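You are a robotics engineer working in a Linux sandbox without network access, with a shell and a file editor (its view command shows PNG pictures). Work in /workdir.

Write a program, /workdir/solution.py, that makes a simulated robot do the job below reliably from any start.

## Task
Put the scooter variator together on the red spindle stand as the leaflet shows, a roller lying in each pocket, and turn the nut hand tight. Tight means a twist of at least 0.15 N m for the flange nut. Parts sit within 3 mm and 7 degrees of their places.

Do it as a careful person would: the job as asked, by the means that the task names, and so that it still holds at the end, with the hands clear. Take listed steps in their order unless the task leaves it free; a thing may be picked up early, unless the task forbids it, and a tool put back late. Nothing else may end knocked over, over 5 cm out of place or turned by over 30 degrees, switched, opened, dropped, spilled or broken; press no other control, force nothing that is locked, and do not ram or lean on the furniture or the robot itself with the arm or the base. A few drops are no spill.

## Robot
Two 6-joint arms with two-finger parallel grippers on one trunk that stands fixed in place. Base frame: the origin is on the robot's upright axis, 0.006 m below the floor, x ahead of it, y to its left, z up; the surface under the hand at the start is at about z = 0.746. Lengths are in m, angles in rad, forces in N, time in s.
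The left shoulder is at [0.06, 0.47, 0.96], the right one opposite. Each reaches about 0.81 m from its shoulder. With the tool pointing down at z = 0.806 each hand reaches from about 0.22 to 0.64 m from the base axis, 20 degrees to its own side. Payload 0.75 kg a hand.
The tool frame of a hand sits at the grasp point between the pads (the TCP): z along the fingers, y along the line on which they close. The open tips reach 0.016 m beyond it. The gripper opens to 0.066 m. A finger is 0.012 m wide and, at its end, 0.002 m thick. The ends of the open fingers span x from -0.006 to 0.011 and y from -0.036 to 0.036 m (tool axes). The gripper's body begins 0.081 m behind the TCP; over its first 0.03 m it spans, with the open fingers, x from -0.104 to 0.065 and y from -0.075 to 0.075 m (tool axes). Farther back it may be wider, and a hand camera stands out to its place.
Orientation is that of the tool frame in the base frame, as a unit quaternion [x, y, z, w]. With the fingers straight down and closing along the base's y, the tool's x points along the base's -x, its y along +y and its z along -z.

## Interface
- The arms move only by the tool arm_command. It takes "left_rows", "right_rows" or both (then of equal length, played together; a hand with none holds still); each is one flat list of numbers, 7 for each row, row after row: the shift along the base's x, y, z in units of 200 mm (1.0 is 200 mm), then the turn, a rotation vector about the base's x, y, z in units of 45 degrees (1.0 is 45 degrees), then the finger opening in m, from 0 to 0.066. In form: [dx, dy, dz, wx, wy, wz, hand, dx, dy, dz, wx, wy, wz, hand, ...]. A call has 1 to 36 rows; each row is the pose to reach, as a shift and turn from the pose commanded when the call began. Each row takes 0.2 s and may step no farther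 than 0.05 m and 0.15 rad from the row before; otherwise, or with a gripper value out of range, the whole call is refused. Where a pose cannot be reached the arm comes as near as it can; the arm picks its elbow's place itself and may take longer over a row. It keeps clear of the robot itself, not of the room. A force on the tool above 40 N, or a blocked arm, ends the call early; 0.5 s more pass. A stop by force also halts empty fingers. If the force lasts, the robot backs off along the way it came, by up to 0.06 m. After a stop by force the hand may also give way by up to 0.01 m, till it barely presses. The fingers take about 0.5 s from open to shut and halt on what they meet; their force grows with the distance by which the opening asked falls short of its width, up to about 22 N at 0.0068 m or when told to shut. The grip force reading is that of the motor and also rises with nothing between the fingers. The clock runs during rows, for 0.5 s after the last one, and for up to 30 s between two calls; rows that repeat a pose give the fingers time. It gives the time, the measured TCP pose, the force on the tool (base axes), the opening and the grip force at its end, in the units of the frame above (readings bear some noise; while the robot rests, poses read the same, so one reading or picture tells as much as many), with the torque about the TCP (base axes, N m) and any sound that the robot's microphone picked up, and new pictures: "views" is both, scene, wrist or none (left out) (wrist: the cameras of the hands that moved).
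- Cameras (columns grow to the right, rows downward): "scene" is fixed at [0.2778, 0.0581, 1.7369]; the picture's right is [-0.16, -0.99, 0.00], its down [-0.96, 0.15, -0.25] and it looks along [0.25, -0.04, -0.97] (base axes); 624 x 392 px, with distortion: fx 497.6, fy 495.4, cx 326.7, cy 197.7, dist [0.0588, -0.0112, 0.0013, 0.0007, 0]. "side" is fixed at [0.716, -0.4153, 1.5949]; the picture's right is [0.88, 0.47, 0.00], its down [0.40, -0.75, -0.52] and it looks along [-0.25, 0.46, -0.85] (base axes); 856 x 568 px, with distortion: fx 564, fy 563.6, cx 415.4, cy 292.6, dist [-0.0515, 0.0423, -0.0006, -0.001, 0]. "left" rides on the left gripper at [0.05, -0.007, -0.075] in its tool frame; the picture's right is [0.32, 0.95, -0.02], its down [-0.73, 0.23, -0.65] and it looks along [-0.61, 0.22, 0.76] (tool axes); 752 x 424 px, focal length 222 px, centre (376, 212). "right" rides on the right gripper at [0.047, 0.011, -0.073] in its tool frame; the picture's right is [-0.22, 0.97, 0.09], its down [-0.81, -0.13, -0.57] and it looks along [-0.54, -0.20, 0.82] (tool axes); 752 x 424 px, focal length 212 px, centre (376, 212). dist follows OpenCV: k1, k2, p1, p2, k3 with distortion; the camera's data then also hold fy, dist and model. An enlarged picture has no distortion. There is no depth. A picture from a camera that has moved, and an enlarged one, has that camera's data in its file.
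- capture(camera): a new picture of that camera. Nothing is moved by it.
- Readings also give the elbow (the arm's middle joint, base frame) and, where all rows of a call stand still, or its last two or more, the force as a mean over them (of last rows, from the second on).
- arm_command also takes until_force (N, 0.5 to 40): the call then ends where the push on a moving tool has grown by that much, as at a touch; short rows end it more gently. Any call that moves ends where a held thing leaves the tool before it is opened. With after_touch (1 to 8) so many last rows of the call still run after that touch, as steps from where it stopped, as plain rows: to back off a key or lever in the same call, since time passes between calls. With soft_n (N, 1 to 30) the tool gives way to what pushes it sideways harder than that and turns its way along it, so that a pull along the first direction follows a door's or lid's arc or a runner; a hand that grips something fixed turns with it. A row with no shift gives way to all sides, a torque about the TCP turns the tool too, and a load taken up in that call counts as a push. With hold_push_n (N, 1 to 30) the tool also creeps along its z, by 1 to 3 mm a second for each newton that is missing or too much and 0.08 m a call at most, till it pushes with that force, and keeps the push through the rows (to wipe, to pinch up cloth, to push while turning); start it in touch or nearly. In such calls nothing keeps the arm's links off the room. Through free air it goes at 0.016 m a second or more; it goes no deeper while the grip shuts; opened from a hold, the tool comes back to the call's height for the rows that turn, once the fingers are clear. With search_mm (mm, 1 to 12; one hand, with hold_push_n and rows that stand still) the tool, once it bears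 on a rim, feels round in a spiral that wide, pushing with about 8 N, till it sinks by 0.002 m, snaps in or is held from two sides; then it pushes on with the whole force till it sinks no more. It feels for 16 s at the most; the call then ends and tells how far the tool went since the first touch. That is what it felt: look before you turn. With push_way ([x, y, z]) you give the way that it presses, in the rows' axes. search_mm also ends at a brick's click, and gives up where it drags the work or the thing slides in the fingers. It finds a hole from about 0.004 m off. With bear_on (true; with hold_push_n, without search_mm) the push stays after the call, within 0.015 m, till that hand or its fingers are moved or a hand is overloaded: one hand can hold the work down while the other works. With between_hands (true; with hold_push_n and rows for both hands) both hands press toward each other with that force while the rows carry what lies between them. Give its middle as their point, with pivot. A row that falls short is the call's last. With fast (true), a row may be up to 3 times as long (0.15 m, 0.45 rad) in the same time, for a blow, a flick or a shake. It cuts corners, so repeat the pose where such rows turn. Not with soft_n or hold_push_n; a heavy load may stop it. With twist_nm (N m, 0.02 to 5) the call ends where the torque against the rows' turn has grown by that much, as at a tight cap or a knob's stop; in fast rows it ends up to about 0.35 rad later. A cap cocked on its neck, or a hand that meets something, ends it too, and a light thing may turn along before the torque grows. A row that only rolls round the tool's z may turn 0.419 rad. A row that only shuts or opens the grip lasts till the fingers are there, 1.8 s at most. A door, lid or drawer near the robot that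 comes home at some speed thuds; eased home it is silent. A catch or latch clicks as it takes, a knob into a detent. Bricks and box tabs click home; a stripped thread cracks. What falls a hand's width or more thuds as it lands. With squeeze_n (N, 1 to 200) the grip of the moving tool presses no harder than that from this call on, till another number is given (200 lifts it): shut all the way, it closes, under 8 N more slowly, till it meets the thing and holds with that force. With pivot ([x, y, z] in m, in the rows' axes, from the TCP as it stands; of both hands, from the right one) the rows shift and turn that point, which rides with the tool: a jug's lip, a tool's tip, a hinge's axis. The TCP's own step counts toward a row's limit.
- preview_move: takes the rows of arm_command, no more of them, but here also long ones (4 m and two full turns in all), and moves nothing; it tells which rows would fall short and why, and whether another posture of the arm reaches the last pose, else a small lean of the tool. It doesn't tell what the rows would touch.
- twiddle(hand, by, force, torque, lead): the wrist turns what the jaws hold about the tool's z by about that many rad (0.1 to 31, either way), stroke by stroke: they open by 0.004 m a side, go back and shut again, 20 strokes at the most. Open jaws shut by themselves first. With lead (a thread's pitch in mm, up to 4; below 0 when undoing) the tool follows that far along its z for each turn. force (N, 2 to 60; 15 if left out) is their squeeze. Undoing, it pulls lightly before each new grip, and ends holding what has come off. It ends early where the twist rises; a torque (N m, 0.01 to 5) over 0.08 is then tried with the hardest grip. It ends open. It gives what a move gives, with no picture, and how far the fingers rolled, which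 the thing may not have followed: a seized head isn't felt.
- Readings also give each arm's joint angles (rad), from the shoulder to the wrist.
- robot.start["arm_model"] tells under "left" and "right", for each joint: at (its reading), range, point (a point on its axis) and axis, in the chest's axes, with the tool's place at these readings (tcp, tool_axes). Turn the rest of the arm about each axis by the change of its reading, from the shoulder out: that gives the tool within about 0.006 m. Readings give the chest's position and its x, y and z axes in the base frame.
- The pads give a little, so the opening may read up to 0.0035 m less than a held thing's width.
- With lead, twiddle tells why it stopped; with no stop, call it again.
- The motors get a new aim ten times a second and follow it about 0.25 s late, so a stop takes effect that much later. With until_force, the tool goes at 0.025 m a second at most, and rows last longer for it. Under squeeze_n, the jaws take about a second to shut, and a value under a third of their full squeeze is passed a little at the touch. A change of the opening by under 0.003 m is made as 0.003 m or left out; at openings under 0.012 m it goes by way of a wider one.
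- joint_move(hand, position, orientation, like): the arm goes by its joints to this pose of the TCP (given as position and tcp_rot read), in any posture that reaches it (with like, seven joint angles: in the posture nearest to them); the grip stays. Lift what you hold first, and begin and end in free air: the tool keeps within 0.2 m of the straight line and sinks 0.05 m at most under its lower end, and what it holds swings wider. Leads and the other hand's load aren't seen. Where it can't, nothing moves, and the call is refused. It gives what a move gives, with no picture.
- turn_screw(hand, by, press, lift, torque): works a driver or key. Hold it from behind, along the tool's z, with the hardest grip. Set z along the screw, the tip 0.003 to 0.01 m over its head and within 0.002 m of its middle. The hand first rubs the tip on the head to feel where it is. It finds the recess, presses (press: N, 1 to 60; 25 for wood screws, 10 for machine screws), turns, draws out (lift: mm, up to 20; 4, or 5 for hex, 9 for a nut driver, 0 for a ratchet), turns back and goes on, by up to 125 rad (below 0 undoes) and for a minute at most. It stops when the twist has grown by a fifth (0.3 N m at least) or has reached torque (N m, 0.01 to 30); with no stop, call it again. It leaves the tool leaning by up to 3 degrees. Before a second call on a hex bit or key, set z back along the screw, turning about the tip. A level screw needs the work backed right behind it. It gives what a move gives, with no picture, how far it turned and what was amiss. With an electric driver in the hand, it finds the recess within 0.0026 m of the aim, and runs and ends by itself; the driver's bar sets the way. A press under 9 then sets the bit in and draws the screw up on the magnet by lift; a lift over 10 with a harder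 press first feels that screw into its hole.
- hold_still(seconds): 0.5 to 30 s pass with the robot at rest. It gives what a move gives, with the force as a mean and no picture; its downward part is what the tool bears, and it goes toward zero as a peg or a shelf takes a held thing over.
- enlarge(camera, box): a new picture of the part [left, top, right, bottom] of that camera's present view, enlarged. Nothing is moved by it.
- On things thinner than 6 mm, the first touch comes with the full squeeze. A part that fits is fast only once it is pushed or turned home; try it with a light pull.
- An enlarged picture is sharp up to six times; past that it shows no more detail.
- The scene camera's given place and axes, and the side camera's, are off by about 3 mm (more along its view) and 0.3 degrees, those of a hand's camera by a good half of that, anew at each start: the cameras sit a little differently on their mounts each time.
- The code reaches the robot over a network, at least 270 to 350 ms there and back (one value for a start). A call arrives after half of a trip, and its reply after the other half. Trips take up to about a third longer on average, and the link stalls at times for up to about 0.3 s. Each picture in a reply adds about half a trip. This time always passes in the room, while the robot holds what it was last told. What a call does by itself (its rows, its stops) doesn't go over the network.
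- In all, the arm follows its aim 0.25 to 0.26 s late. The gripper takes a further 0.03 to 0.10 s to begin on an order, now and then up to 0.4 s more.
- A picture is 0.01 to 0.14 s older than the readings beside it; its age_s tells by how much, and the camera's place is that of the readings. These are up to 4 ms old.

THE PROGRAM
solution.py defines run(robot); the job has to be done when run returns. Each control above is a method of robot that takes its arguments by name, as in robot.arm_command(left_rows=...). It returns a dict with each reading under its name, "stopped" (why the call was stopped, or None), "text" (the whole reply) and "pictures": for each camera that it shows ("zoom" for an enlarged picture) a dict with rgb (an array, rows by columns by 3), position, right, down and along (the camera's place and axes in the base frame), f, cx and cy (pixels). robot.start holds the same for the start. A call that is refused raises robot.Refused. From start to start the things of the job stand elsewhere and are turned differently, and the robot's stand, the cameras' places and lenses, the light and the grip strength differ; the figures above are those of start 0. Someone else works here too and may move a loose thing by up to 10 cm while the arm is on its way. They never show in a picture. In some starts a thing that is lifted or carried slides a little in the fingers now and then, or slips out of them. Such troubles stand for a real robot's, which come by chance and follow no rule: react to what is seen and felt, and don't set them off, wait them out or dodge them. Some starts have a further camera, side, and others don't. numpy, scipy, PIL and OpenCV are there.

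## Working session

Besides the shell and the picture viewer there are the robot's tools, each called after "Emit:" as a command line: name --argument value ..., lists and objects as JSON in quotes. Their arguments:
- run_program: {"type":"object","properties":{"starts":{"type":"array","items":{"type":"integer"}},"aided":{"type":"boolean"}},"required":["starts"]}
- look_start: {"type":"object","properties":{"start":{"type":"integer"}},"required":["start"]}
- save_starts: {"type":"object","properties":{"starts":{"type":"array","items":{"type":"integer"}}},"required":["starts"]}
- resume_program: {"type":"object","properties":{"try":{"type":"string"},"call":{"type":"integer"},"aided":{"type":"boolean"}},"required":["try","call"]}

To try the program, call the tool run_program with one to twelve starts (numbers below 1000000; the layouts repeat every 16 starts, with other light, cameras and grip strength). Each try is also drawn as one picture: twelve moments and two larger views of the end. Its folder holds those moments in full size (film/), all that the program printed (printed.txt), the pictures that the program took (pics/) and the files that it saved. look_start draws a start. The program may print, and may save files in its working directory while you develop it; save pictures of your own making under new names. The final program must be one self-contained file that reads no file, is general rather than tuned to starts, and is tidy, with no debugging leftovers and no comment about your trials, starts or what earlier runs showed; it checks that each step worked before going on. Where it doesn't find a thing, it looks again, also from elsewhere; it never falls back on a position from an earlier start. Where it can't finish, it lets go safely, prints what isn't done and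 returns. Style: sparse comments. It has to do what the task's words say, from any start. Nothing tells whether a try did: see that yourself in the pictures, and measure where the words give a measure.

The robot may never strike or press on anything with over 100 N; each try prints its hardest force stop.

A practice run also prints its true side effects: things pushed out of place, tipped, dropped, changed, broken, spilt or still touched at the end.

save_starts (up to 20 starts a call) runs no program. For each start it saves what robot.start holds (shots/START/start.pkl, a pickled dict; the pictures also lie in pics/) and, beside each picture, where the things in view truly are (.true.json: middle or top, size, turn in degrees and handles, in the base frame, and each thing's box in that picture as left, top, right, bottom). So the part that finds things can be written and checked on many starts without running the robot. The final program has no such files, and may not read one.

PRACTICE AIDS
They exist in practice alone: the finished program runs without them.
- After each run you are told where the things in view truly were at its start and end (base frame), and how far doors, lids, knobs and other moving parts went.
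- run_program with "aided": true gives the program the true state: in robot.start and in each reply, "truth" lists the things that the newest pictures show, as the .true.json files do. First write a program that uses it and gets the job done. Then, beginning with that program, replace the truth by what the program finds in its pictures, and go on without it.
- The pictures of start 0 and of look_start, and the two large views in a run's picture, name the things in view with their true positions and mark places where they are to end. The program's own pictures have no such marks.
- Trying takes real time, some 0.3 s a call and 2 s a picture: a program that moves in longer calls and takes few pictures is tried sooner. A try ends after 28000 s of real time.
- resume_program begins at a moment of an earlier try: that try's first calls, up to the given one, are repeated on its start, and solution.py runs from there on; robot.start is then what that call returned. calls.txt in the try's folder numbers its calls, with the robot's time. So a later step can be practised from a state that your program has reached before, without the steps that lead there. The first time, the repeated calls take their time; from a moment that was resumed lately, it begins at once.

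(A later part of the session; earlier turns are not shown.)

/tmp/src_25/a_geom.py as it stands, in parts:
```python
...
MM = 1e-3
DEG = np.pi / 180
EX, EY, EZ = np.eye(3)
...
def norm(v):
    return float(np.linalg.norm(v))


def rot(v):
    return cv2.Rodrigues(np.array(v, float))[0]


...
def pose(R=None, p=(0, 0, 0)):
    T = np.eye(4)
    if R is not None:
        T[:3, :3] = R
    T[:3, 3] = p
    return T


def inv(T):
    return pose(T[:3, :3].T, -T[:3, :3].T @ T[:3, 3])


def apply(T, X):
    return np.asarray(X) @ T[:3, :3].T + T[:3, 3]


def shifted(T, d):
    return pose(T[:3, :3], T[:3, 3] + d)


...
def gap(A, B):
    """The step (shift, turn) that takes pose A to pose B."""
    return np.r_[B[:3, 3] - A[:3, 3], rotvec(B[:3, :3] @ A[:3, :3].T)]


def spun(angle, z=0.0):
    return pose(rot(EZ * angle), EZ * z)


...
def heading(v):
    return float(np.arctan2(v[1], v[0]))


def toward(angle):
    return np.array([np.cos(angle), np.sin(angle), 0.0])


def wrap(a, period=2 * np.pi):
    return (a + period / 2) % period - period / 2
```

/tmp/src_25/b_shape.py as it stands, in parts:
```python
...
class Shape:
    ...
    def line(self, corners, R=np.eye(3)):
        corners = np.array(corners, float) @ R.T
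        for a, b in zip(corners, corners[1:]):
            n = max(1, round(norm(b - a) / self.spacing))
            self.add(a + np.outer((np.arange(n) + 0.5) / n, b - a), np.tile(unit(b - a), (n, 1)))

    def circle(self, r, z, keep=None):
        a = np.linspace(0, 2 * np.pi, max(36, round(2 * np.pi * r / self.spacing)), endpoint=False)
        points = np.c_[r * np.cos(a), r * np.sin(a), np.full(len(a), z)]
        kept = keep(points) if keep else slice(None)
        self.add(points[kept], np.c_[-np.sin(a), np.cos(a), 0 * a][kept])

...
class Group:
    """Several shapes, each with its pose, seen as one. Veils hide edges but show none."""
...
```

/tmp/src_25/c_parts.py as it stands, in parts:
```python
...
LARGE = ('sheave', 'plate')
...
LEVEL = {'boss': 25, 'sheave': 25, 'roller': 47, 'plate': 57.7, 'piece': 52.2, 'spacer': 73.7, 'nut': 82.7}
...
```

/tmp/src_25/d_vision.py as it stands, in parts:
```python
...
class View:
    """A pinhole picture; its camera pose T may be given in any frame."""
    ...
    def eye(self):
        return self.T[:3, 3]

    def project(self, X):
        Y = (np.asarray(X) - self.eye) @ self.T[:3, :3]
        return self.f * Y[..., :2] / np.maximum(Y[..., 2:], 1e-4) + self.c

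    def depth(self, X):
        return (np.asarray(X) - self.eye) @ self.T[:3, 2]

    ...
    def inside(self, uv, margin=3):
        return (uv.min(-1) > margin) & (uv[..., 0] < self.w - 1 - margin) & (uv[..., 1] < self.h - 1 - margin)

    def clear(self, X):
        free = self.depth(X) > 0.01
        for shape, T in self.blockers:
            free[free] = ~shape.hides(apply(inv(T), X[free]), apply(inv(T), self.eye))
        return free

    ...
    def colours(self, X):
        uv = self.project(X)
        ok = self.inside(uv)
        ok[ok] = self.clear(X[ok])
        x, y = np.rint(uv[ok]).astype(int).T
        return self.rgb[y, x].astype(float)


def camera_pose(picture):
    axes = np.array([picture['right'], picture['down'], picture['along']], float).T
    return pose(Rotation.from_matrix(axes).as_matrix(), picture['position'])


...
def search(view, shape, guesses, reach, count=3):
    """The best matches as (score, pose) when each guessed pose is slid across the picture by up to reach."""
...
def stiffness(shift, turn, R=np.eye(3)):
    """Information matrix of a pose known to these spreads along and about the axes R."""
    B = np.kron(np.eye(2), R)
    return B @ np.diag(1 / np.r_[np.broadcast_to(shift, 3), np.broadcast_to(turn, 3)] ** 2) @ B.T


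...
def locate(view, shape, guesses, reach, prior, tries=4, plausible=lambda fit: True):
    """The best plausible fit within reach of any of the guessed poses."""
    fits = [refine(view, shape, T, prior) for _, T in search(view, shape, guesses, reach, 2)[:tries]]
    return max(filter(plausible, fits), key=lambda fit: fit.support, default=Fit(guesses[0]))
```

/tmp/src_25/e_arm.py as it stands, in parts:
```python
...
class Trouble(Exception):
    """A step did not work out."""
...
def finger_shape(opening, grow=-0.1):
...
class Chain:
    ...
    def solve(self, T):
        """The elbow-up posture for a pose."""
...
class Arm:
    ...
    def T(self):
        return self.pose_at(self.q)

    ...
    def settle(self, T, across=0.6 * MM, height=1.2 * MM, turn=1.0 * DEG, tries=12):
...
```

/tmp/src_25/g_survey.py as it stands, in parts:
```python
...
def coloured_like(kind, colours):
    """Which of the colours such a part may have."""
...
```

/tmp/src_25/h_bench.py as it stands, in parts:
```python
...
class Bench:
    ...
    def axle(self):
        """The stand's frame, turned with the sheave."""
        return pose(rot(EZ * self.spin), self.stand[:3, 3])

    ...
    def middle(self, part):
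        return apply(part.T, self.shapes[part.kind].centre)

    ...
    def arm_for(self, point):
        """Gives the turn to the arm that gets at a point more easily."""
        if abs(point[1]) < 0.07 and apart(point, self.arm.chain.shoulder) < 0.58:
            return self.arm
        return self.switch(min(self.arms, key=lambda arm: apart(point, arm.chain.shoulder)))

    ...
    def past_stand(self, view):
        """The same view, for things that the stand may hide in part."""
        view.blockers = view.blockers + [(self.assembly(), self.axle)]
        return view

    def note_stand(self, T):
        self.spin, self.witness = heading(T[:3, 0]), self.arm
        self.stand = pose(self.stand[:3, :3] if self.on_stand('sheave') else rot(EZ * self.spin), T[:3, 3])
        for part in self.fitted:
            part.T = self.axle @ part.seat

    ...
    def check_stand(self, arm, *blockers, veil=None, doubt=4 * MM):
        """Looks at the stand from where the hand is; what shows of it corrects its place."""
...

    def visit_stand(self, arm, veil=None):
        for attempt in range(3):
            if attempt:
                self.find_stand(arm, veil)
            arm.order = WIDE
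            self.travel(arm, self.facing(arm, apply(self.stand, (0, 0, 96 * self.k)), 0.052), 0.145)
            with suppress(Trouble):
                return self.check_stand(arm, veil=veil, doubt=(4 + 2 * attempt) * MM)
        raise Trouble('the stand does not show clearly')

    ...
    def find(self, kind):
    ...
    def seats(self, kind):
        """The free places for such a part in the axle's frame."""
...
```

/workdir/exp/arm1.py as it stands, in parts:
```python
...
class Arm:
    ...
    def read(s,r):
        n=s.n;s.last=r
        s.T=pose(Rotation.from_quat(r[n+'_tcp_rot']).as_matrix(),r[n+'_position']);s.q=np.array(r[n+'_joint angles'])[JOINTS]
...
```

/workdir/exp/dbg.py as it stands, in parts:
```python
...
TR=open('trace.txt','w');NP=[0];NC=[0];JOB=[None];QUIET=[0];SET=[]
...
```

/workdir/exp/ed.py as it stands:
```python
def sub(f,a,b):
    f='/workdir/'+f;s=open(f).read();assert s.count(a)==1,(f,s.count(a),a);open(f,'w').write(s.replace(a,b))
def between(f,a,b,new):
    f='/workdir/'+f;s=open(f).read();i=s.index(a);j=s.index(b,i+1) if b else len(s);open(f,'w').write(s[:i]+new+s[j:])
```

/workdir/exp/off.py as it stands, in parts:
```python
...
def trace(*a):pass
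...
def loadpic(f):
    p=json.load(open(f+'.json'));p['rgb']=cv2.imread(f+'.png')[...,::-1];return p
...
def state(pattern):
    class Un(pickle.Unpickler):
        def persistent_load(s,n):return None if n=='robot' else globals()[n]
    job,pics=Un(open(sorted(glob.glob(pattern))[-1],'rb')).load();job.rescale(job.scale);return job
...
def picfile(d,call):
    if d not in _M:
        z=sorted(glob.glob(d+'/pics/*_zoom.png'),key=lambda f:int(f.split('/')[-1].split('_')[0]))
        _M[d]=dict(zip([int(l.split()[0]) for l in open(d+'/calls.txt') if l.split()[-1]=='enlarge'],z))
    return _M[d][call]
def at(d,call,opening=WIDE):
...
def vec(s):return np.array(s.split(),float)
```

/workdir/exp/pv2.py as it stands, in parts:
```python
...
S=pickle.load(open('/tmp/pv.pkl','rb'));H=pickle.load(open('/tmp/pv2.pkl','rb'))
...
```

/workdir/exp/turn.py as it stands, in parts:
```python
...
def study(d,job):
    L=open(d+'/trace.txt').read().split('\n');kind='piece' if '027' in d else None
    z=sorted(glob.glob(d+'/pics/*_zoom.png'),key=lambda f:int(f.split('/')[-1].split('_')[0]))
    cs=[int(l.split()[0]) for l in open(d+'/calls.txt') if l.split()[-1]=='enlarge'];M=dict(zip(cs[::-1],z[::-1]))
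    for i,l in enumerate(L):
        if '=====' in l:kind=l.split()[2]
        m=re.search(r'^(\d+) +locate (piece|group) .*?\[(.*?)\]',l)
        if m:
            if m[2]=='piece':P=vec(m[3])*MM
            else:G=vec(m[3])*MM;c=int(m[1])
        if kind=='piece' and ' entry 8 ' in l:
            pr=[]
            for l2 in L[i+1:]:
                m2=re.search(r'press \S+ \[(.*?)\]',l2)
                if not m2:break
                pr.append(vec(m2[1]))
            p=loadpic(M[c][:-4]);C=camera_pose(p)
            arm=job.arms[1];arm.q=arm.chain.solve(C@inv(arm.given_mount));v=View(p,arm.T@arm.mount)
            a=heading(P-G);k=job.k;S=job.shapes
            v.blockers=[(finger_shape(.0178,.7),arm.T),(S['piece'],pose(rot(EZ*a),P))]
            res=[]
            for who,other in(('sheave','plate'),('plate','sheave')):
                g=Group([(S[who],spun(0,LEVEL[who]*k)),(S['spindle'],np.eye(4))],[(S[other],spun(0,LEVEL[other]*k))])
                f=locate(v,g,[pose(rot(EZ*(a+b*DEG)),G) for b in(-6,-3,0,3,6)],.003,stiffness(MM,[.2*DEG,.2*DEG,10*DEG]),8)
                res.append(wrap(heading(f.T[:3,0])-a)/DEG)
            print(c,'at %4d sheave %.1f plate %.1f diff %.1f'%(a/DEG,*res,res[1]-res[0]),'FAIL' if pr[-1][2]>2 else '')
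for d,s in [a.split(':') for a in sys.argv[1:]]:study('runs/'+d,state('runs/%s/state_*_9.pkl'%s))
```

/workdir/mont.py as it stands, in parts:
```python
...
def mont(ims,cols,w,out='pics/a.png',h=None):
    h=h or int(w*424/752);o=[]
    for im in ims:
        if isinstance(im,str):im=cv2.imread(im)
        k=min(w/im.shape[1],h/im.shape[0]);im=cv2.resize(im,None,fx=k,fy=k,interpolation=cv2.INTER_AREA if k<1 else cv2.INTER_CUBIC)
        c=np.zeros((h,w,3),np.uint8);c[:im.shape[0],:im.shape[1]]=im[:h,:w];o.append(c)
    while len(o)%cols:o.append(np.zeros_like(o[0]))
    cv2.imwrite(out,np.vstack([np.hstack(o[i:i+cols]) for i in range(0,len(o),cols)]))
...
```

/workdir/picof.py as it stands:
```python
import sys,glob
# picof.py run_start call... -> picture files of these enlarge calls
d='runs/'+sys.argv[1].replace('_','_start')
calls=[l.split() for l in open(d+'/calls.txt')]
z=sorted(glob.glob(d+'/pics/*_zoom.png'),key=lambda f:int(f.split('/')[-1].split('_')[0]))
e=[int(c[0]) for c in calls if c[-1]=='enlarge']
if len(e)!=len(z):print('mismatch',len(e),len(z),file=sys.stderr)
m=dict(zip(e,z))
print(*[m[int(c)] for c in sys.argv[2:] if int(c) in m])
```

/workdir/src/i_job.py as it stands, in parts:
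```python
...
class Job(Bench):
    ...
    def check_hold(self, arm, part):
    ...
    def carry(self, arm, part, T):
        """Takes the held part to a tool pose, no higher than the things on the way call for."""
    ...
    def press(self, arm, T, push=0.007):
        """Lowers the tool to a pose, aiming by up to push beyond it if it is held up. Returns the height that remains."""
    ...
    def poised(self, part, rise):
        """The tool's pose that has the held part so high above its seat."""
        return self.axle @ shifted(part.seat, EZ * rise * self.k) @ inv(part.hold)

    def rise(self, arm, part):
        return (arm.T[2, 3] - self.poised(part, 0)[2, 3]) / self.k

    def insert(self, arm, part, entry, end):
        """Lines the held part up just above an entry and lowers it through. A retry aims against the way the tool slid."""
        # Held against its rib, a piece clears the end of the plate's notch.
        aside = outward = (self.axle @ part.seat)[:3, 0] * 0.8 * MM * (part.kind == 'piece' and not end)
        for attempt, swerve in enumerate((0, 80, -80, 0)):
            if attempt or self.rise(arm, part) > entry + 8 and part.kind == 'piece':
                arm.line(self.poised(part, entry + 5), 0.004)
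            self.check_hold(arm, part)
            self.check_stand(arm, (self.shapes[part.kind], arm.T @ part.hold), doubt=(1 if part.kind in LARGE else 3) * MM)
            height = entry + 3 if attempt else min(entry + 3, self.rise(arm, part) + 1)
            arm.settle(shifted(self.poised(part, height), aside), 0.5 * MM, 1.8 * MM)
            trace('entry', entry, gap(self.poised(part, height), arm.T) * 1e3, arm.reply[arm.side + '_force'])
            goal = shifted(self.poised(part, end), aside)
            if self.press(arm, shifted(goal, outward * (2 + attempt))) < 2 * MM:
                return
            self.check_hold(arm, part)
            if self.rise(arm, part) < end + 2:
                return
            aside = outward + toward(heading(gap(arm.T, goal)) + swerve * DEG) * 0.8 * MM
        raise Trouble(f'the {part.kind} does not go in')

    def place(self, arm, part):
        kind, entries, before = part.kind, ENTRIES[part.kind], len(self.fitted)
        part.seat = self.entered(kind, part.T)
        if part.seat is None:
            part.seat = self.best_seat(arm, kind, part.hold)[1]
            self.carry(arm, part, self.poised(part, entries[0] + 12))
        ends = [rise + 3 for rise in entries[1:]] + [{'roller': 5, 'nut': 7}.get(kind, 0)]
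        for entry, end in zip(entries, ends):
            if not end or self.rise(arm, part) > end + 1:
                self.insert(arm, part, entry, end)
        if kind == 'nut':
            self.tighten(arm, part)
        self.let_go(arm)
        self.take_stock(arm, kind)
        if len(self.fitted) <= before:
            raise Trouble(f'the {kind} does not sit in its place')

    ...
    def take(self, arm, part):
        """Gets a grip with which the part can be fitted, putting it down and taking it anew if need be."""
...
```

View /workdir/pics/a.png

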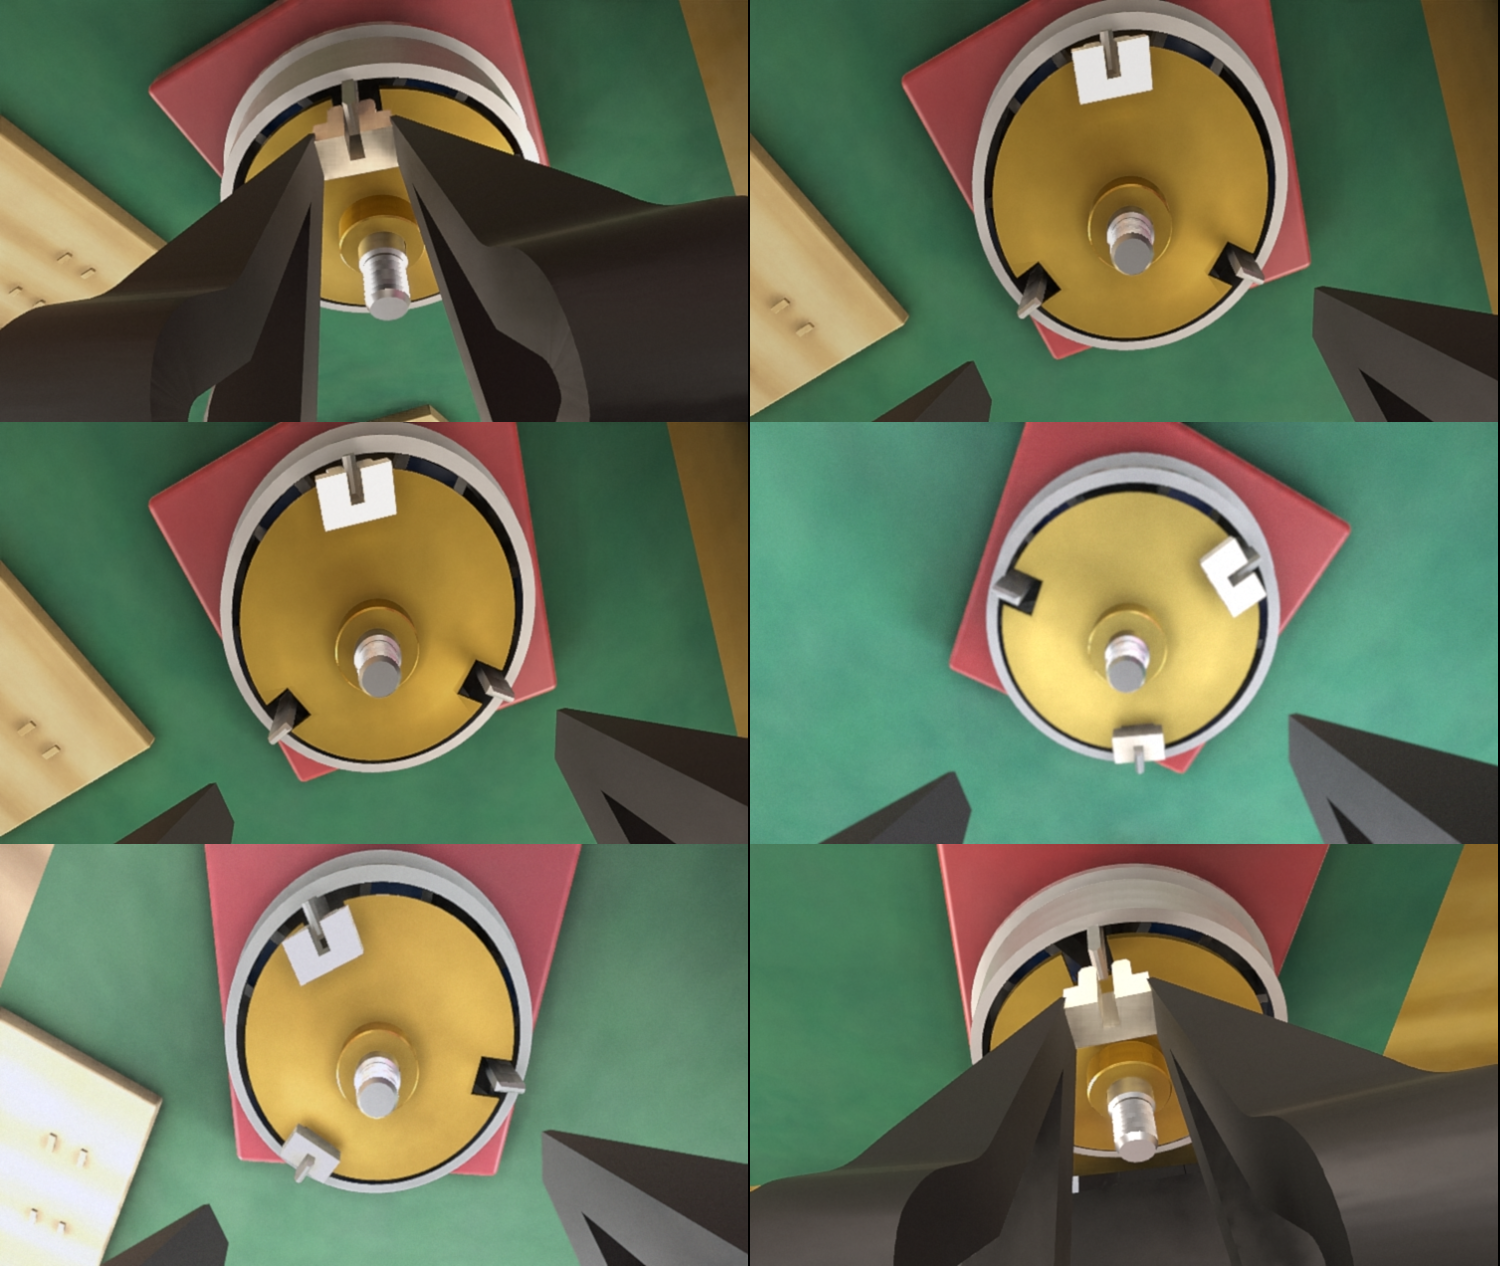

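```bash
cd /workdir && export OMP_NUM_THREADS=1 OPENBLAS_NUM_THREADS=1 && cat > exp/turn2.py <<'EOF'
exec(open('/workdir/exp/off.py').read())
for d,cs in(('025_start153',(575,579,663,740,818,839,889)),('023_start5003',(652,701)),('023_start143',(742,))):
  d='runs/'+d;L=open(d+'/trace.txt').read()
  for c in cs:
    G=vec(re.search(r'(?m)^%d +locate group .*?\[(.*?)\]'%c,L)[1])*MM
    job,arm,v=at(d,c);k=job.k;S=job.shapes;res=[]
    for m in re.findall(r'(?m)^%d +locate piece 0\.[5-9].*?\[(.*?)\]'%c,L):
        P=vec(m)*MM;v.blockers.append((S['piece'],pose(rot(EZ*heading(P-G)),P)))
    for who,other in(('sheave','plate'),('plate','sheave')):
        g=Group([(S[who],spun(0,LEVEL[who]*k))],[(S[other],spun(0,LEVEL[other]*k)),(S['spindle'],np.eye(4))])
        f=locate(v,g,[pose(rot(EZ*(job.spin+b*DEG)),G) for b in range(-24,25,2)],.003,stiffness(MM,[.5*DEG,.5*DEG,10*DEG]),8)
        res.append((wrap(heading(f.T[:3,0])-job.spin)/DEG,f.score,f.T[:2,3]*1e3))
    print(d[5:],c,'sheave %.1f (%.2f) plate %.1f (%.2f) diff %.1f'%(*res[0][:2],*res[1][:2],res[1][0]-res[0][0]),res[1][2]-res[0][2])
EOF
python3 exp/turn2.py; grep -h "RESULT plate" runs/02[235]_start*/trace.txt | awk '{printf "%.1f ", $NF}'
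```

```text
025_start153 575 sheave 0.1 (0.85) plate -0.6 (0.83) diff -0.7 [-0.46  0.29]
025_start153 579 sheave -0.0 (0.89) plate -0.7 (0.85) diff -0.6 [-0.43  0.34]
025_start153 663 sheave 1.3 (0.88) plate -1.4 (0.81) diff -2.6 [0.12 0.63]
025_start153 740 sheave 2.0 (0.86) plate -0.8 (0.74) diff -2.8 [0.55 1.17]
025_start153 818 sheave 3.2 (0.87) plate 1.1 (0.81) diff -2.1 [0.18 0.49]
025_start153 839 sheave 3.0 (0.88) plate 2.6 (0.82) diff -0.4 [0.31 0.3 ]
025_start153 889 sheave -3.6 (0.87) plate -3.7 (0.80) diff -0.1 [ 0.24 -0.62]
023_start5003 652 sheave -7.7 (0.78) plate -6.4 (0.70) diff 1.2 [ 0.31 -0.05]
023_start5003 701 sheave -19.3 (0.79) plate -18.2 (0.72) diff 1.0 [0.37 0.15]
023_start143 742 sheave 3.5 (0.85) plate 1.1 (0.75) diff -2.5 [-0.16  0.3 ]
0.1 -0.9 0.5 -0.6 0.0 1.4 -0.8 0.2 -0.4 0.1 0.0 -0.2 -0.5 -0.6 -0.1 -0.4 0.0 -0.4 -0.0 -0.5 -0.4 -0.1 -0.1 0.2 -0.6 -0.5 0.2 -0.3 -0.1 -0.1 -0.1 0.3 0.1 -0.6 -0.4 0.2 
```

```bash
cd /workdir && export OMP_NUM_THREADS=1 OPENBLAS_NUM_THREADS=1 && python3 - <<'EOF'
exec(open('/workdir/exp/ed.py').read())
sub('src/h_bench.py',"""    def visit_stand(self, arm, veil=None):""",'''    def notch_turn(self, view, seat):
        """How far the plate's notch is turned from a piece's seat, going by where the plate's colour shows."""
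        grid = np.mgrid[34.5:44:0.5, -12:12.1:0.25, :1].reshape(3, -1).T + EZ * (LEVEL['plate'] + 2.5)
        points = apply(self.axle @ pose(seat[:3, :3]), grid * self.k)
        seen = view.inside(view.project(points)) & view.clear(points)
        gold, shifts = coloured_like('plate', view.colours(points[seen])), np.linspace(-5, 5, 41)
        agreement = (gold == (np.abs(grid[seen, 1] - shifts[:, None]) > 6.44)).sum(1) - 0.1 * np.abs(shifts)
        trace('notch', shifts[agreement.argmax()], agreement.max() / seen.sum(), seen.sum(), agreement.max() - agreement[20])
        return shifts[agreement.argmax()] / 40 if agreement.max() > 0.8 * seen.sum() else 0.0

    def visit_stand(self, arm, veil=None):''')
EOF
cat > exp/turn3.py <<'EOF'
exec(open('/workdir/exp/off.py').read())
def trace(*a):global TR;TR=a
rows=[]
def study(d,job):
    L=open(d+'/trace.txt').read().split('\n');kind='piece' if '027' in d else None
    z=sorted(glob.glob(d+'/pics/*_zoom.png'),key=lambda f:int(f.split('/')[-1].split('_')[0]))
    cs=[int(l.split()[0]) for l in open(d+'/calls.txt') if l.split()[-1]=='enlarge'];M=dict(zip(cs[::-1],z[::-1]))
    for i,l in enumerate(L):
        if '=====' in l:kind=l.split()[2]
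        m=re.search(r'^(\d+) +locate (piece|group) .*?\[(.*?)\]',l)
        if m:
            if m[2]=='piece':P=vec(m[3])*MM
            else:G=vec(m[3])*MM;c=int(m[1])
        if kind=='piece' and ' entry 8 ' in l:
            pr=[]
            for l2 in L[i+1:]:
                m2=re.search(r'press \S+ \[(.*?)\]',l2)
                if not m2:break
                pr.append(vec(m2[1]))
            p=loadpic(M[c][:-4]);C=camera_pose(p)
            arm=job.arms[1];arm.q=arm.chain.solve(C@inv(arm.given_mount));v=View(p,arm.T@arm.mount)
            a=heading(P-G);k=job.k;S=job.shapes
            v.blockers=[(finger_shape(.0178,.7),arm.T),(S['piece'],pose(rot(EZ*a),P))]
            job.note_stand(pose(rot(EZ*a),G));job.notch_turn(job.past_stand(v),np.eye(4))
            rows.append((d[5:],c,'out' if (v.eye-P)@toward(a)>0 else 'in',*TR[1:],bool(pr and pr[-1][2]>2),M[c]))
for d in ['runs/027_start153']+sorted(glob.glob('runs/02[35]_start*')):study(d,state(d.replace('027','025')+'/state_*_9.pkl'))
pickle.dump(rows,open('/tmp/notch.pkl','wb'))
for side in('out','in'):
  for f in(0,1):
    R=[r for r in rows if r[2]==side and r[7]==f];print(side,'FAIL' if f else 'ok',len(R),sorted(float(r[3]) for r in R))
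    if R:print('   agree',np.percentile([r[4] for r in R],[0,5,25,50]),'n',np.percentile([r[5] for r in R],[0,50]))
print([(r[0],r[1],r[2],float(r[3]),round(float(r[4]),2),r[7]) for r in rows if r[4]<.88 or abs(r[3])>1.6])
EOF
python3 exp/turn3.py
```

```text
out ok 34 [-1.5, -0.75, -0.25, 0.0, 0.0, 0.0, 0.0, 0.0, 0.25, 0.25, 0.25, 0.25, 0.5, 0.5, 0.5, 0.5, 0.5, 0.5, 0.5, 0.5, 0.5, 0.5, 0.5, 0.75, 0.75, 0.75, 0.75, 1.0, 1.0, 1.0, 1.25, 1.25, 1.25, 1.25]
   agree [0.74 0.87 0.92 0.94] n [146.  335.5]
out FAIL 31 [-2.25, -2.0, -1.75, -1.75, -1.75, -1.75, -1.5, -1.5, -1.25, -1.25, -1.25, -1.0, -0.75, -0.5, -0.5, -0.5, -0.25, -0.25, 0.0, 0.0, 0.25, 0.25, 0.25, 0.5, 0.5, 0.5, 0.5, 1.0, 1.25, 1.25, 1.75]
   agree [0.81 0.82 0.86 0.91] n [202. 439.]
in ok 37 [-1.0, -1.0, -1.0, -0.75, -0.5, -0.5, -0.5, -0.5, -0.5, -0.5, -0.5, -0.5, -0.5, -0.5, -0.5, -0.5, -0.25, -0.25, -0.25, -0.25, -0.25, -0.25, -0.25, -0.25, 0.0, 0.0, 0.0, 0.25, 0.25, 0.25, 0.5, 0.5, 0.5, 0.5, 1.0, 1.0, 1.25]
   agree [0.7  0.75 0.79 0.85] n [158. 629.]
in FAIL 4 [-0.5, -0.5, -0.25, 0.25]
   agree [0.78 0.78 0.79 0.82] n [407. 654.]
[('023_start137', 742, 'in', -0.5, 0.78, False), ('023_start137', 788, 'in', -0.25, 0.78, False), ('023_start139', 511, 'out', 0.0, 0.87, False), ('023_start140', 455, 'out', -2.25, 0.91, True), ('023_start140', 469, 'out', 0.5, 0.87, False), ('023_start140', 507, 'in', 0.5, 0.85, False), ('023_start141', 467, 'in', 0.25, 0.83, False), ('023_start141', 524, 'in', -0.5, 0.84, True), ('023_start142', 507, 'in', 0.25, 0.79, False), ('023_start142', 554, 'in', 0.25, 0.82, False), ('023_start143', 623, 'in', -0.25, 0.85, True), ('023_start2056', 530, 'out', 1.75, 0.95, True), ('023_start2056', 585, 'in', 0.5, 0.79, False), ('023_start3002', 509, 'in', -0.5, 0.84, False), ('023_start4005',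 515, 'in', 0.5, 0.81, False), ('023_start4005', 613, 'in', -0.25, 0.87, False), ('023_start5003', 759, 'in', -0.25, 0.87, False), ('023_start6007', 591, 'out', -1.75, 0.88, True), ('023_start6007', 602, 'out', 0.5, 0.84, True), ('025_start144', 528, 'in', 0.0, 0.81, False), ('025_start144', 563, 'out', -0.25, 0.87, True), ('025_start144', 634, 'out', 0.0, 0.87, False), ('025_start145', 489, 'in', -0.75, 0.86, False), ('025_start146', 446, 'in', -0.5, 0.79, False), ('025_start146', 483, 'in', -0.5, 0.75, False), ('025_start146', 530, 'in', -0.5, 0.75, False), ('025_start148', 526, 'in', -0.5, 0.81, False), ('025_start148', 568, 'in', -0.5, 0.78, True), ('025_start148', 583, 'in', -0.5, 0.83, False), ('025_start149', 539, 'in', -0.25, 0.75, False), ('025_start149', 623, 'in', 0.25, 0.8, True), ('025_start149', 638, 'in', 0.5, 0.7, False), ('025_start150', 546, 'out', -0.75, 0.86, False), ('025_start151', 541, 'in', -0.25, 0.77, False), ('025_start153', 605, 'out', -1.25, 0.83, True), ('025_start153', 615, 'out', -1.25, 0.88, True), ('025_start153', 636, 'out', -1.75, 0.88, True), ('025_start153', 650, 'out', -1.5, 0.81, True), ('025_start153', 674, 'out', -2.0, 0.86, True), ('025_start153', 685, 'out', -0.75, 0.81, True), ('025_start153', 706, 'out', -1.75, 0.87, True), ('025_start153', 716, 'out', -1.75, 0.82, True), ('025_start153', 752, 'out', -0.25, 0.86, True), ('025_start153', 763, 'out', -1.0, 0.86, True), ('025_start153', 781, 'out', -1.5, 0.84, True), ('025_start153', 794, 'out', 0.25, 0.83, True), ('025_start153', 830, 'out', 1.0, 0.74, False), ('025_start153', 929, 'in', -0.5, 0.88, False), ('025_start158', 602, 'in', 1.0, 0.85, False), ('025_start159', 578, 'in', -1.0, 0.8, False)]
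```

```bash
cd /workdir && export OMP_NUM_THREADS=1 OPENBLAS_NUM_THREADS=1 && grep -c "def notch_turn" src/h_bench.py && python3 - <<'EOF'
s=open('/workdir/exp/turn3.py').read()
s=s[:s.index("for d in ['runs/027")]+"""            if len(ims)<18 and (d[5:],c) in W:
                N=apply(job.axle,np.array([40,0,60])*k);im=np.ascontiguousarray(v.rgb[...,::-1]);u=v.project(N);r=v.f/v.depth(N)*.016;z_=120/r
                im=cv2.warpAffine(im,np.array([[z_,0,120-z_*u[0]],[0,z_,120-z_*u[1]]]),(240,240))
                X=apply(job.axle,np.array([(x,TR[1]+y,60.2) for x in range(34,45) for y in(-6.44,6.44)])*k)
                for x in (v.project(X[v.clear(X)])-u)*z_+120:cv2.circle(im,tuple(np.rint(x).astype(int).tolist()),1,(0,0,255),-1)
                cv2.putText(im,'%s %d %.2f %s'%(d[14:],c,TR[1],'F'*rows[-1][7]),(2,14),0,.5,(255,255,0),1);ims.append(im)
ims=[];W=[('025_start153',c) for c in(605,615,674,752,794,830)]+[('025_start149',c) for c in(539,623,638)]+[('025_start148',568),('025_start146',483),('025_start144',563),('023_start6007',591),('023_start6007',602),('023_start140',455),('023_start5003',602),('023_start5003',614),('023_start143',623)]
for d in sorted({w[0] for w in W}):study('runs/'+d,state('runs/'+d+'/state_*_9.pkl'))
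sys.path.append('/workdir');from mont import mont
mont(ims,6,240,h=240)
"""
open('/workdir/exp/turn4.py','w').write(s)
EOF
python3 exp/turn4.py
```

```text
1
```

View /workdir/pics/a.png

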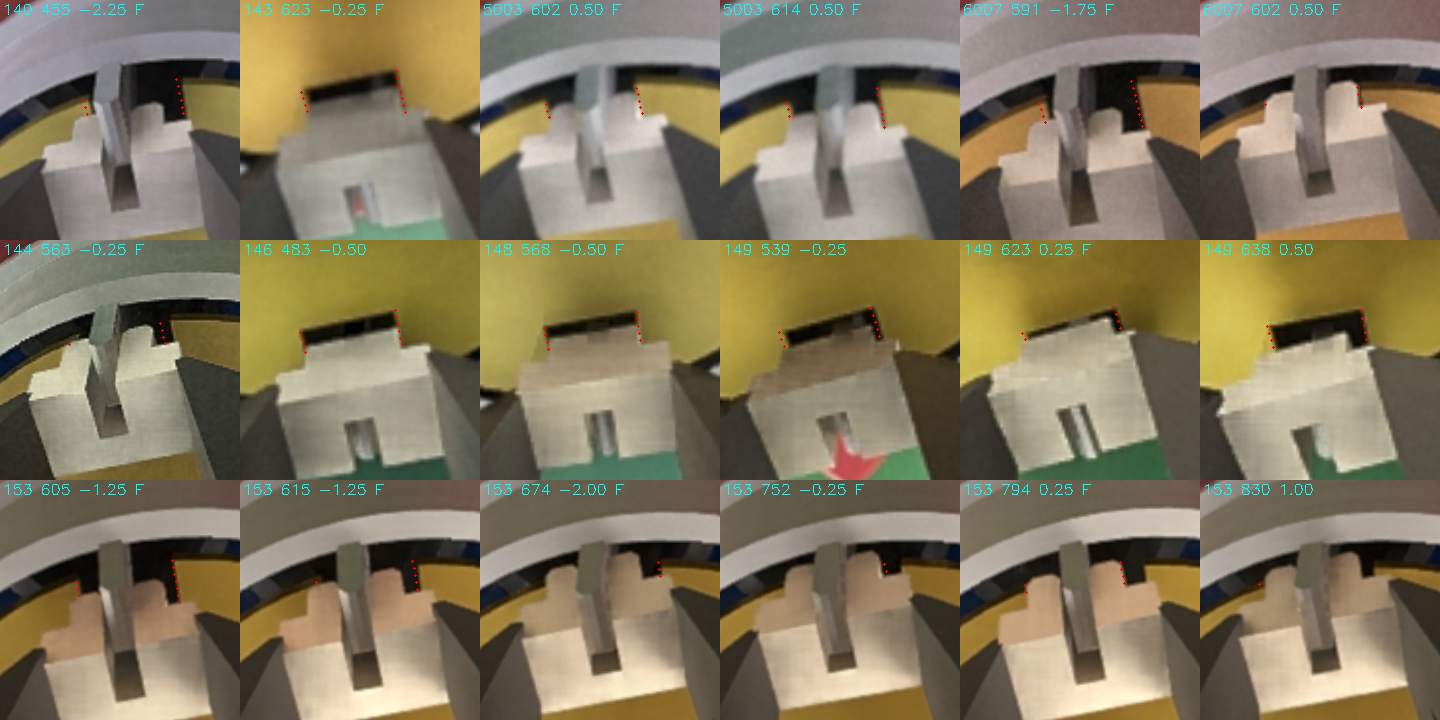

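```bash
cd /workdir && python3 - <<'EOF'
exec(open('/workdir/exp/ed.py').read())
between('src/i_job.py',"    def insert(self","    def place(self",'''    def insert(self, arm, part, entry, end):
        """Lines the held part up just above an entry and lowers it through. A retry aims against the way the tool slid."""
        # A piece on its rib turns the sheave along toward the plate's notch; held outward, it clears the notch's end.
        into_notch = part.kind == 'piece' and not end
        aside = outward = (self.axle @ part.seat)[:3, 0] * 0.8 * MM * into_notch
        for attempt, swerve in enumerate((0, 80, -80, 0)):
            if attempt or part.kind == 'piece' and not 1 < self.rise(arm, part) - entry < 8:
                arm.line(self.poised(part, entry + 5), 0.004)
            self.check_hold(arm, part)
            view = self.check_stand(arm, (self.shapes[part.kind], arm.T @ part.hold), doubt=(1 if part.kind in LARGE else 3) * MM)
            if into_notch:
                self.spin += self.notch_turn(self.past_stand(view), part.seat)
            height = entry + 3 if attempt else min(entry + 3, self.rise(arm, part) + 1)
            arm.settle(shifted(self.poised(part, height), aside), 0.5 * MM, 1.8 * MM)
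            trace('entry', entry, gap(self.poised(part, height), arm.T) * 1e3, arm.reply[arm.side + '_force'])
            goal = shifted(self.poised(part, end), aside)
            if self.press(arm, shifted(goal, outward * (1 + attempt))) < 2 * MM:
                return
            self.check_hold(arm, part)
            if self.rise(arm, part) < end + 2:
                return
            aside = outward + toward(heading(gap(arm.T, goal)) + swerve * DEG) * 0.8 * MM
        raise Trouble(f'the {part.kind} does not go in')

''')
sub('src/h_bench.py',"agreement.max() > 0.8 * seen.sum()","agreement.max() > 0.7 * seen.sum()")
sub('src/h_bench.py',"agreement.max() / seen.sum(), seen.sum()","agreement.max() / max(1, seen.sum()), seen.sum()")
EOF
cat > exp/t_bias.py <<'EOF'
def rest(job):
    part=job.find('piece');arm=job.arm_for(job.middle(part));job.visit_stand(arm);job.target=part;job.take(arm,part)
    for seat in job.seats('piece'):
        part.seat=seat
        job.carry(arm,part,job.poised(part,31));out=[]
        for turn in (0,0,4,0,-4,0,0,-6,6,0):
            job.insert(arm,part,19.3,11)
            if turn:
                job.spin+=turn*DEG;arm.settle(job.poised(part,12),.5*MM,1.8*MM)
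            trace('TURN',turn);n=open('trace.txt').read().count(' entry 8 ')
            try:job.insert(arm,part,8,0);out.append(open('trace.txt').read().count(' entry 8 ')-n)
            except Trouble:out.append('F')
            arm.line(job.poised(part,31),.004)
        print(round(heading((job.axle@seat)[:3,0])/DEG),out)
EOF
python3 build.py dev t_bias 'runs/025_start153/state_*_9.pkl'
```

```text
runs/025_start153/state_0576_9.pkl 576
```

Emit:
resume_program --try "025_start153" --call 576

```text
start 153: the program ran to its end; ended at 2332 s after 1037 calls; force stops 0; side effects: cv slide1 is still touched; picture: runs/028_start153/film.png
truly, at the start (base frame, m): spindle stand middle [0.539, 0.053, 0.797], turned 157.0 degrees; drive boss middle [0.655, 0.166, 0.776], turned 28.0 degrees; sliding sheave middle [0.515, 0.377, 0.782], turned -107.0 degrees; blue roller middle [0.463, -0.063, 0.768], turned -104.0 degrees; blue roller middle [0.449, -0.119, 0.768], turned -104.0 degrees; blue roller middle [0.506, -0.088, 0.768], turned 78.0 degrees; blue roller middle [0.496, -0.131, 0.768], turned -104.0 degrees; blue roller middle [0.557, -0.086, 0.768], turned -104.0 degrees; blue roller middle [0.543, -0.143, 0.768], turned -104.0 degrees; ramp plate middle [0.674, 0.326, 0.766], turned -143.0 degrees; slide piece middle [0.562, -0.241, 0.767], turned -19.0 degrees; slide piece middle [0.479, -0.198, 0.767], turned -77.0 degrees; slide piece middle [0.522, -0.266, 0.757], turned -36.0 degrees; spacer middle [0.478, 0.247, 0.763], turned -22.0 degrees; flange nut middle [0.529, 0.193, 0.764], turned 161.0 degrees; roller board middle [0.493, -0.141, 0.755], turned -104.0 degrees
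truly, at the end (base frame, m): spindle stand middle [0.299, -0.011, 0.797], turned 162.0 degrees; sliding sheave middle [0.299, -0.011, 0.798], turned -159.0 degrees; ramp plate middle [0.299, -0.012, 0.814], turned -159.0 degrees; slide piece middle [0.565, -0.243, 0.767], turned -17.0 degrees; slide piece middle [0.34, -0.018, 0.839], turned -10.0 degrees; slide piece middle [0.522, -0.266, 0.757], turned -36.0 degrees; spacer middle [0.478, 0.247, 0.763], turned -22.0 degrees; flange nut middle [0.529, 0.193, 0.764], turned 161.0 degrees; roller board middle [0.492, -0.146, 0.755], turned -102.0 degrees; sheave board middle [0.575, 0.278, 0.754], turned -101.0 degrees
95 [1, 3, 3, 2, 2, 1, 1, 3, 'F', 'F']
-152 [3, 1, 3, 1, 2, 1, 1, 2, 'F', 1]
-10 [1, 1, 2, 1, 1, 1, 1, 1, 'F', 2]
calls 1613 sim 2332 real 2580 cpu 62 0 setbacks
```

```bash
cd /workdir && python3 - <<'EOF'
import re,numpy as np
def vec(s):return np.array(s.split(),float)
L=open('/workdir/runs/028_start153/trace.txt').read().split('\n')
for i,l in enumerate(L):
    m=re.search(r'^(\d+) +locate (piece|group) .*?\[(.*?)\] d \[.*?\] \[(.*?)\]',l)
    if m:
        if m[2]=='piece':P=vec(m[3])
        else:G=vec(m[3]);c=m[1];dG=vec(m[4])[2]
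    if 'TURN' in l:print('\nT'+l.split()[-1],end=': ')
    if ' notch ' in l:N=l.split()[2:4]
    if ' entry 8 ' in l:
        pr=[]
        for l2 in L[i+1:]:
            m2=re.search(r'press \S+ \[(.*?)\]',l2)
            if not m2:break
            pr.append(vec(m2[1]))
        r=(P-G)[:2];a=np.degrees(np.arctan2(r[1],r[0]));r/=np.linalg.norm(r);B=np.array([r,[-r[1],r[0]]]);e=B@vec(re.search(r'\[(.*?)\]',l)[1])[:2];f=B@pr[0][:2]
        print('%s a%.0f g%.0f n%s/%.2f e%.1f p%.1f,%.1f h%.1f |'%(c,a,dG,N[0],float(N[1]),e[1],f[0],f[1],pr[-1][2]),end=' ')
EOF
```

```text
T0: 605 a117 g0 n-0.25/0.90 e0.1 p-0.3,-1.2 h0.6 | 
T0: 617 a112 g-2 n0.25/0.88 e-0.0 p-0.7,-3.2 h7.2 | 637 a110 g1 n-1.5/0.88 e0.6 p-1.4,-2.6 h7.0 | 648 a111 g3 n-2.25/0.92 e0.2 p-1.7,-0.2 h-0.6 | 
T4: 672 a115 g0 n0.5/0.80 e-0.7 p-0.7,-0.6 h6.7 | 683 a115 g-1 n0.25/0.78 e0.3 p-1.2,-1.1 h7.0 | 693 a115 g-0 n-4.5/0.72 e0.6 p-1.4,-0.1 h0.7 | 
T0: 717 a106 g-2 n1.25/0.81 e-0.3 p-1.1,-1.6 h6.5 | 732 a105 g-2 n0/0.88 e0.8 p-1.8,-0.2 h0.7 | 
T-4: 756 a103 g1 n1/0.90 e-0.7 p-0.9,-1.4 h6.6 | 777 a104 g0 n0.25/0.82 e0.6 p-1.7,0.0 h-0.6 | 
T0: 793 a105 g4 n-2.5/0.91 e-0.4 p-1.1,-0.3 h0.7 | 
T0: 810 a108 g2 n0/0.89 e0.4 p-1.2,0.2 h0.3 | 
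T-6: 824 a104 g1 n-0.25/0.85 e0.1 p-1.1,-0.6 h6.8 | 834 a100 g-3 n0/0.84 e0.5 p-2.0,-1.0 h6.6 | 846 a101 g-0 n0.75/0.85 e0.2 p-1.9,0.2 h0.0 | 
T6: 861 a108 g0 n0.25/0.78 e0.2 p-1.0,-1.5 h6.7 | 871 a107 g-6 n-1.5/0.82 e1.2 p-1.4,-0.1 h6.5 | 881 a101 g4 n-2.75/0.88 e0.3 p-1.6,-1.5 h6.2 | 891 a99 g-1 n-0.25/0.84 e0.3 p-3.7,-2.6 h6.5 | 
T0: 964 a97 g1 n-0.25/0.80 e0.1 p0.1,-1.4 h7.2 | 975 a95 g-1 n-0.5/0.82 e1.0 p-1.3,-1.3 h6.5 | 986 a95 g1 n-0.5/0.78 e-0.0 p-1.5,-1.2 h6.8 | 997 a95 g0 n0/0.75 e0.2 p-3.6,-1.7 h6.1 | 
T0: 1046 a-152 g0 n0/0.89 e0.3 p-1.1,0.3 h7.6 | 1057 a-151 g-0 n0.5/0.78 e0.8 p-2.5,0.1 h7.6 | 1067 a-152 g-1 n-3/0.86 e0.8 p-1.7,-0.7 h0.2 | 
T0: 1086 a-154 g0 n0.5/0.95 e-0.1 p-0.9,0.2 h0.6 | 
T4: 1101 a-150 g-0 n-1.25/0.73 e0.1 p-0.7,0.3 h6.9 | 1113 a-152 g-1 n0.5/0.81 e1.0 p-2.0,0.3 h6.8 | 1123 a-151 g1 n-5/0.72 e1.2 p-2.4,1.1 h-0.6 | 
T0: 1144 a-156 g1 n1/0.82 e-0.1 p-0.8,0.8 h-0.4 | 
T-4: 1162 a-157 g-3 n4/0.91 e-0.3 p-1.0,-0.5 h6.8 | 1172 a-158 g-6 n4.5/0.85 e1.1 p-2.1,0.7 h0.5 | 
T0: 1204 a-155 g-4 n3.5/0.91 e0.5 p-1.0,0.5 h-0.8 | 
T0: 1218 a-154 g-4 n3.5/0.94 e-0.0 p-1.0,0.5 h-0.8 | 
T-6: 1244 a-156 g-3 n4/0.87 e-0.3 p-0.9,-0.4 h7.0 | 1255 a-156 g-4 n3.75/0.94 e0.5 p-2.0,0.1 h-0.8 | 
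T6: 1274 a-147 g-6 n2.25/0.81 e0.7 p-0.8,-0.2 h6.9 | 1295 a-150 g-0 n0.25/0.80 e0.4 p-2.2,-0.3 h6.4 | 1305 a-150 g-6 n4/0.89 e-0.3 p-1.7,-0.0 h6.7 | 1326 a-149 g-0 n-3.5/0.69 e0.6 p-3.7,0.3 h6.7 | 
T0: 1343 a-149 g-4 n1/0.84 e0.1 p-1.4,-0.3 h0.7 | 
T0: 1372 a-31 g1 n0/0.83 e-0.5 p-0.6,-0.6 h0.5 | 
T0: 1393 a-31 g0 n-0.25/0.84 e-0.2 p-0.8,-0.7 h0.6 | 
T4: 1408 a-28 g1 n-0.75/0.82 e0.4 p-1.9,0.7 h7.2 | 1418 a-27 g2 n0/0.55 e-1.0 p-1.9,-0.5 h-0.3 | 
T0: 1436 a-29 g-1 n0/0.72 e-0.0 p-1.1,-0.9 h0.3 | 
T-4: 1447 a-33 g-4 n4.5/0.89 e-0.3 p-1.1,0.2 h0.6 | 
T0: 1462 a-30 g1 n0.25/0.66 e0.1 p-1.3,1.0 h-0.7 | 
T0: 1483 a-29 g1 n0.75/0.79 e-0.3 p-1.1,-0.5 h-0.6 | 
T-6: 1497 a-31 g2 n1/0.71 e-0.5 p-1.1,0.7 h-0.6 | 
T6: 1513 a-22 g0 n-1.75/0.78 e0.4 p-1.2,0.7 h6.8 | 1524 a-21 g3 n-0.5/0.69 e-1.0 p-1.7,1.0 h6.5 | 1534 a-19 g-1 n1.75/0.83 e0.2 p-3.4,0.5 h6.6 | 1555 a-19 g1 n1/0.74 e-0.5 p-2.6,1.5 h6.7 | 
T0: 1576 a-12 g0 n-1.75/0.57 e1.2 p-1.4,1.2 h6.7 | 1597 a-10 g2 n-0.25/0.61 e-0.3 p-2.0,0.8 h0.0 | 
```

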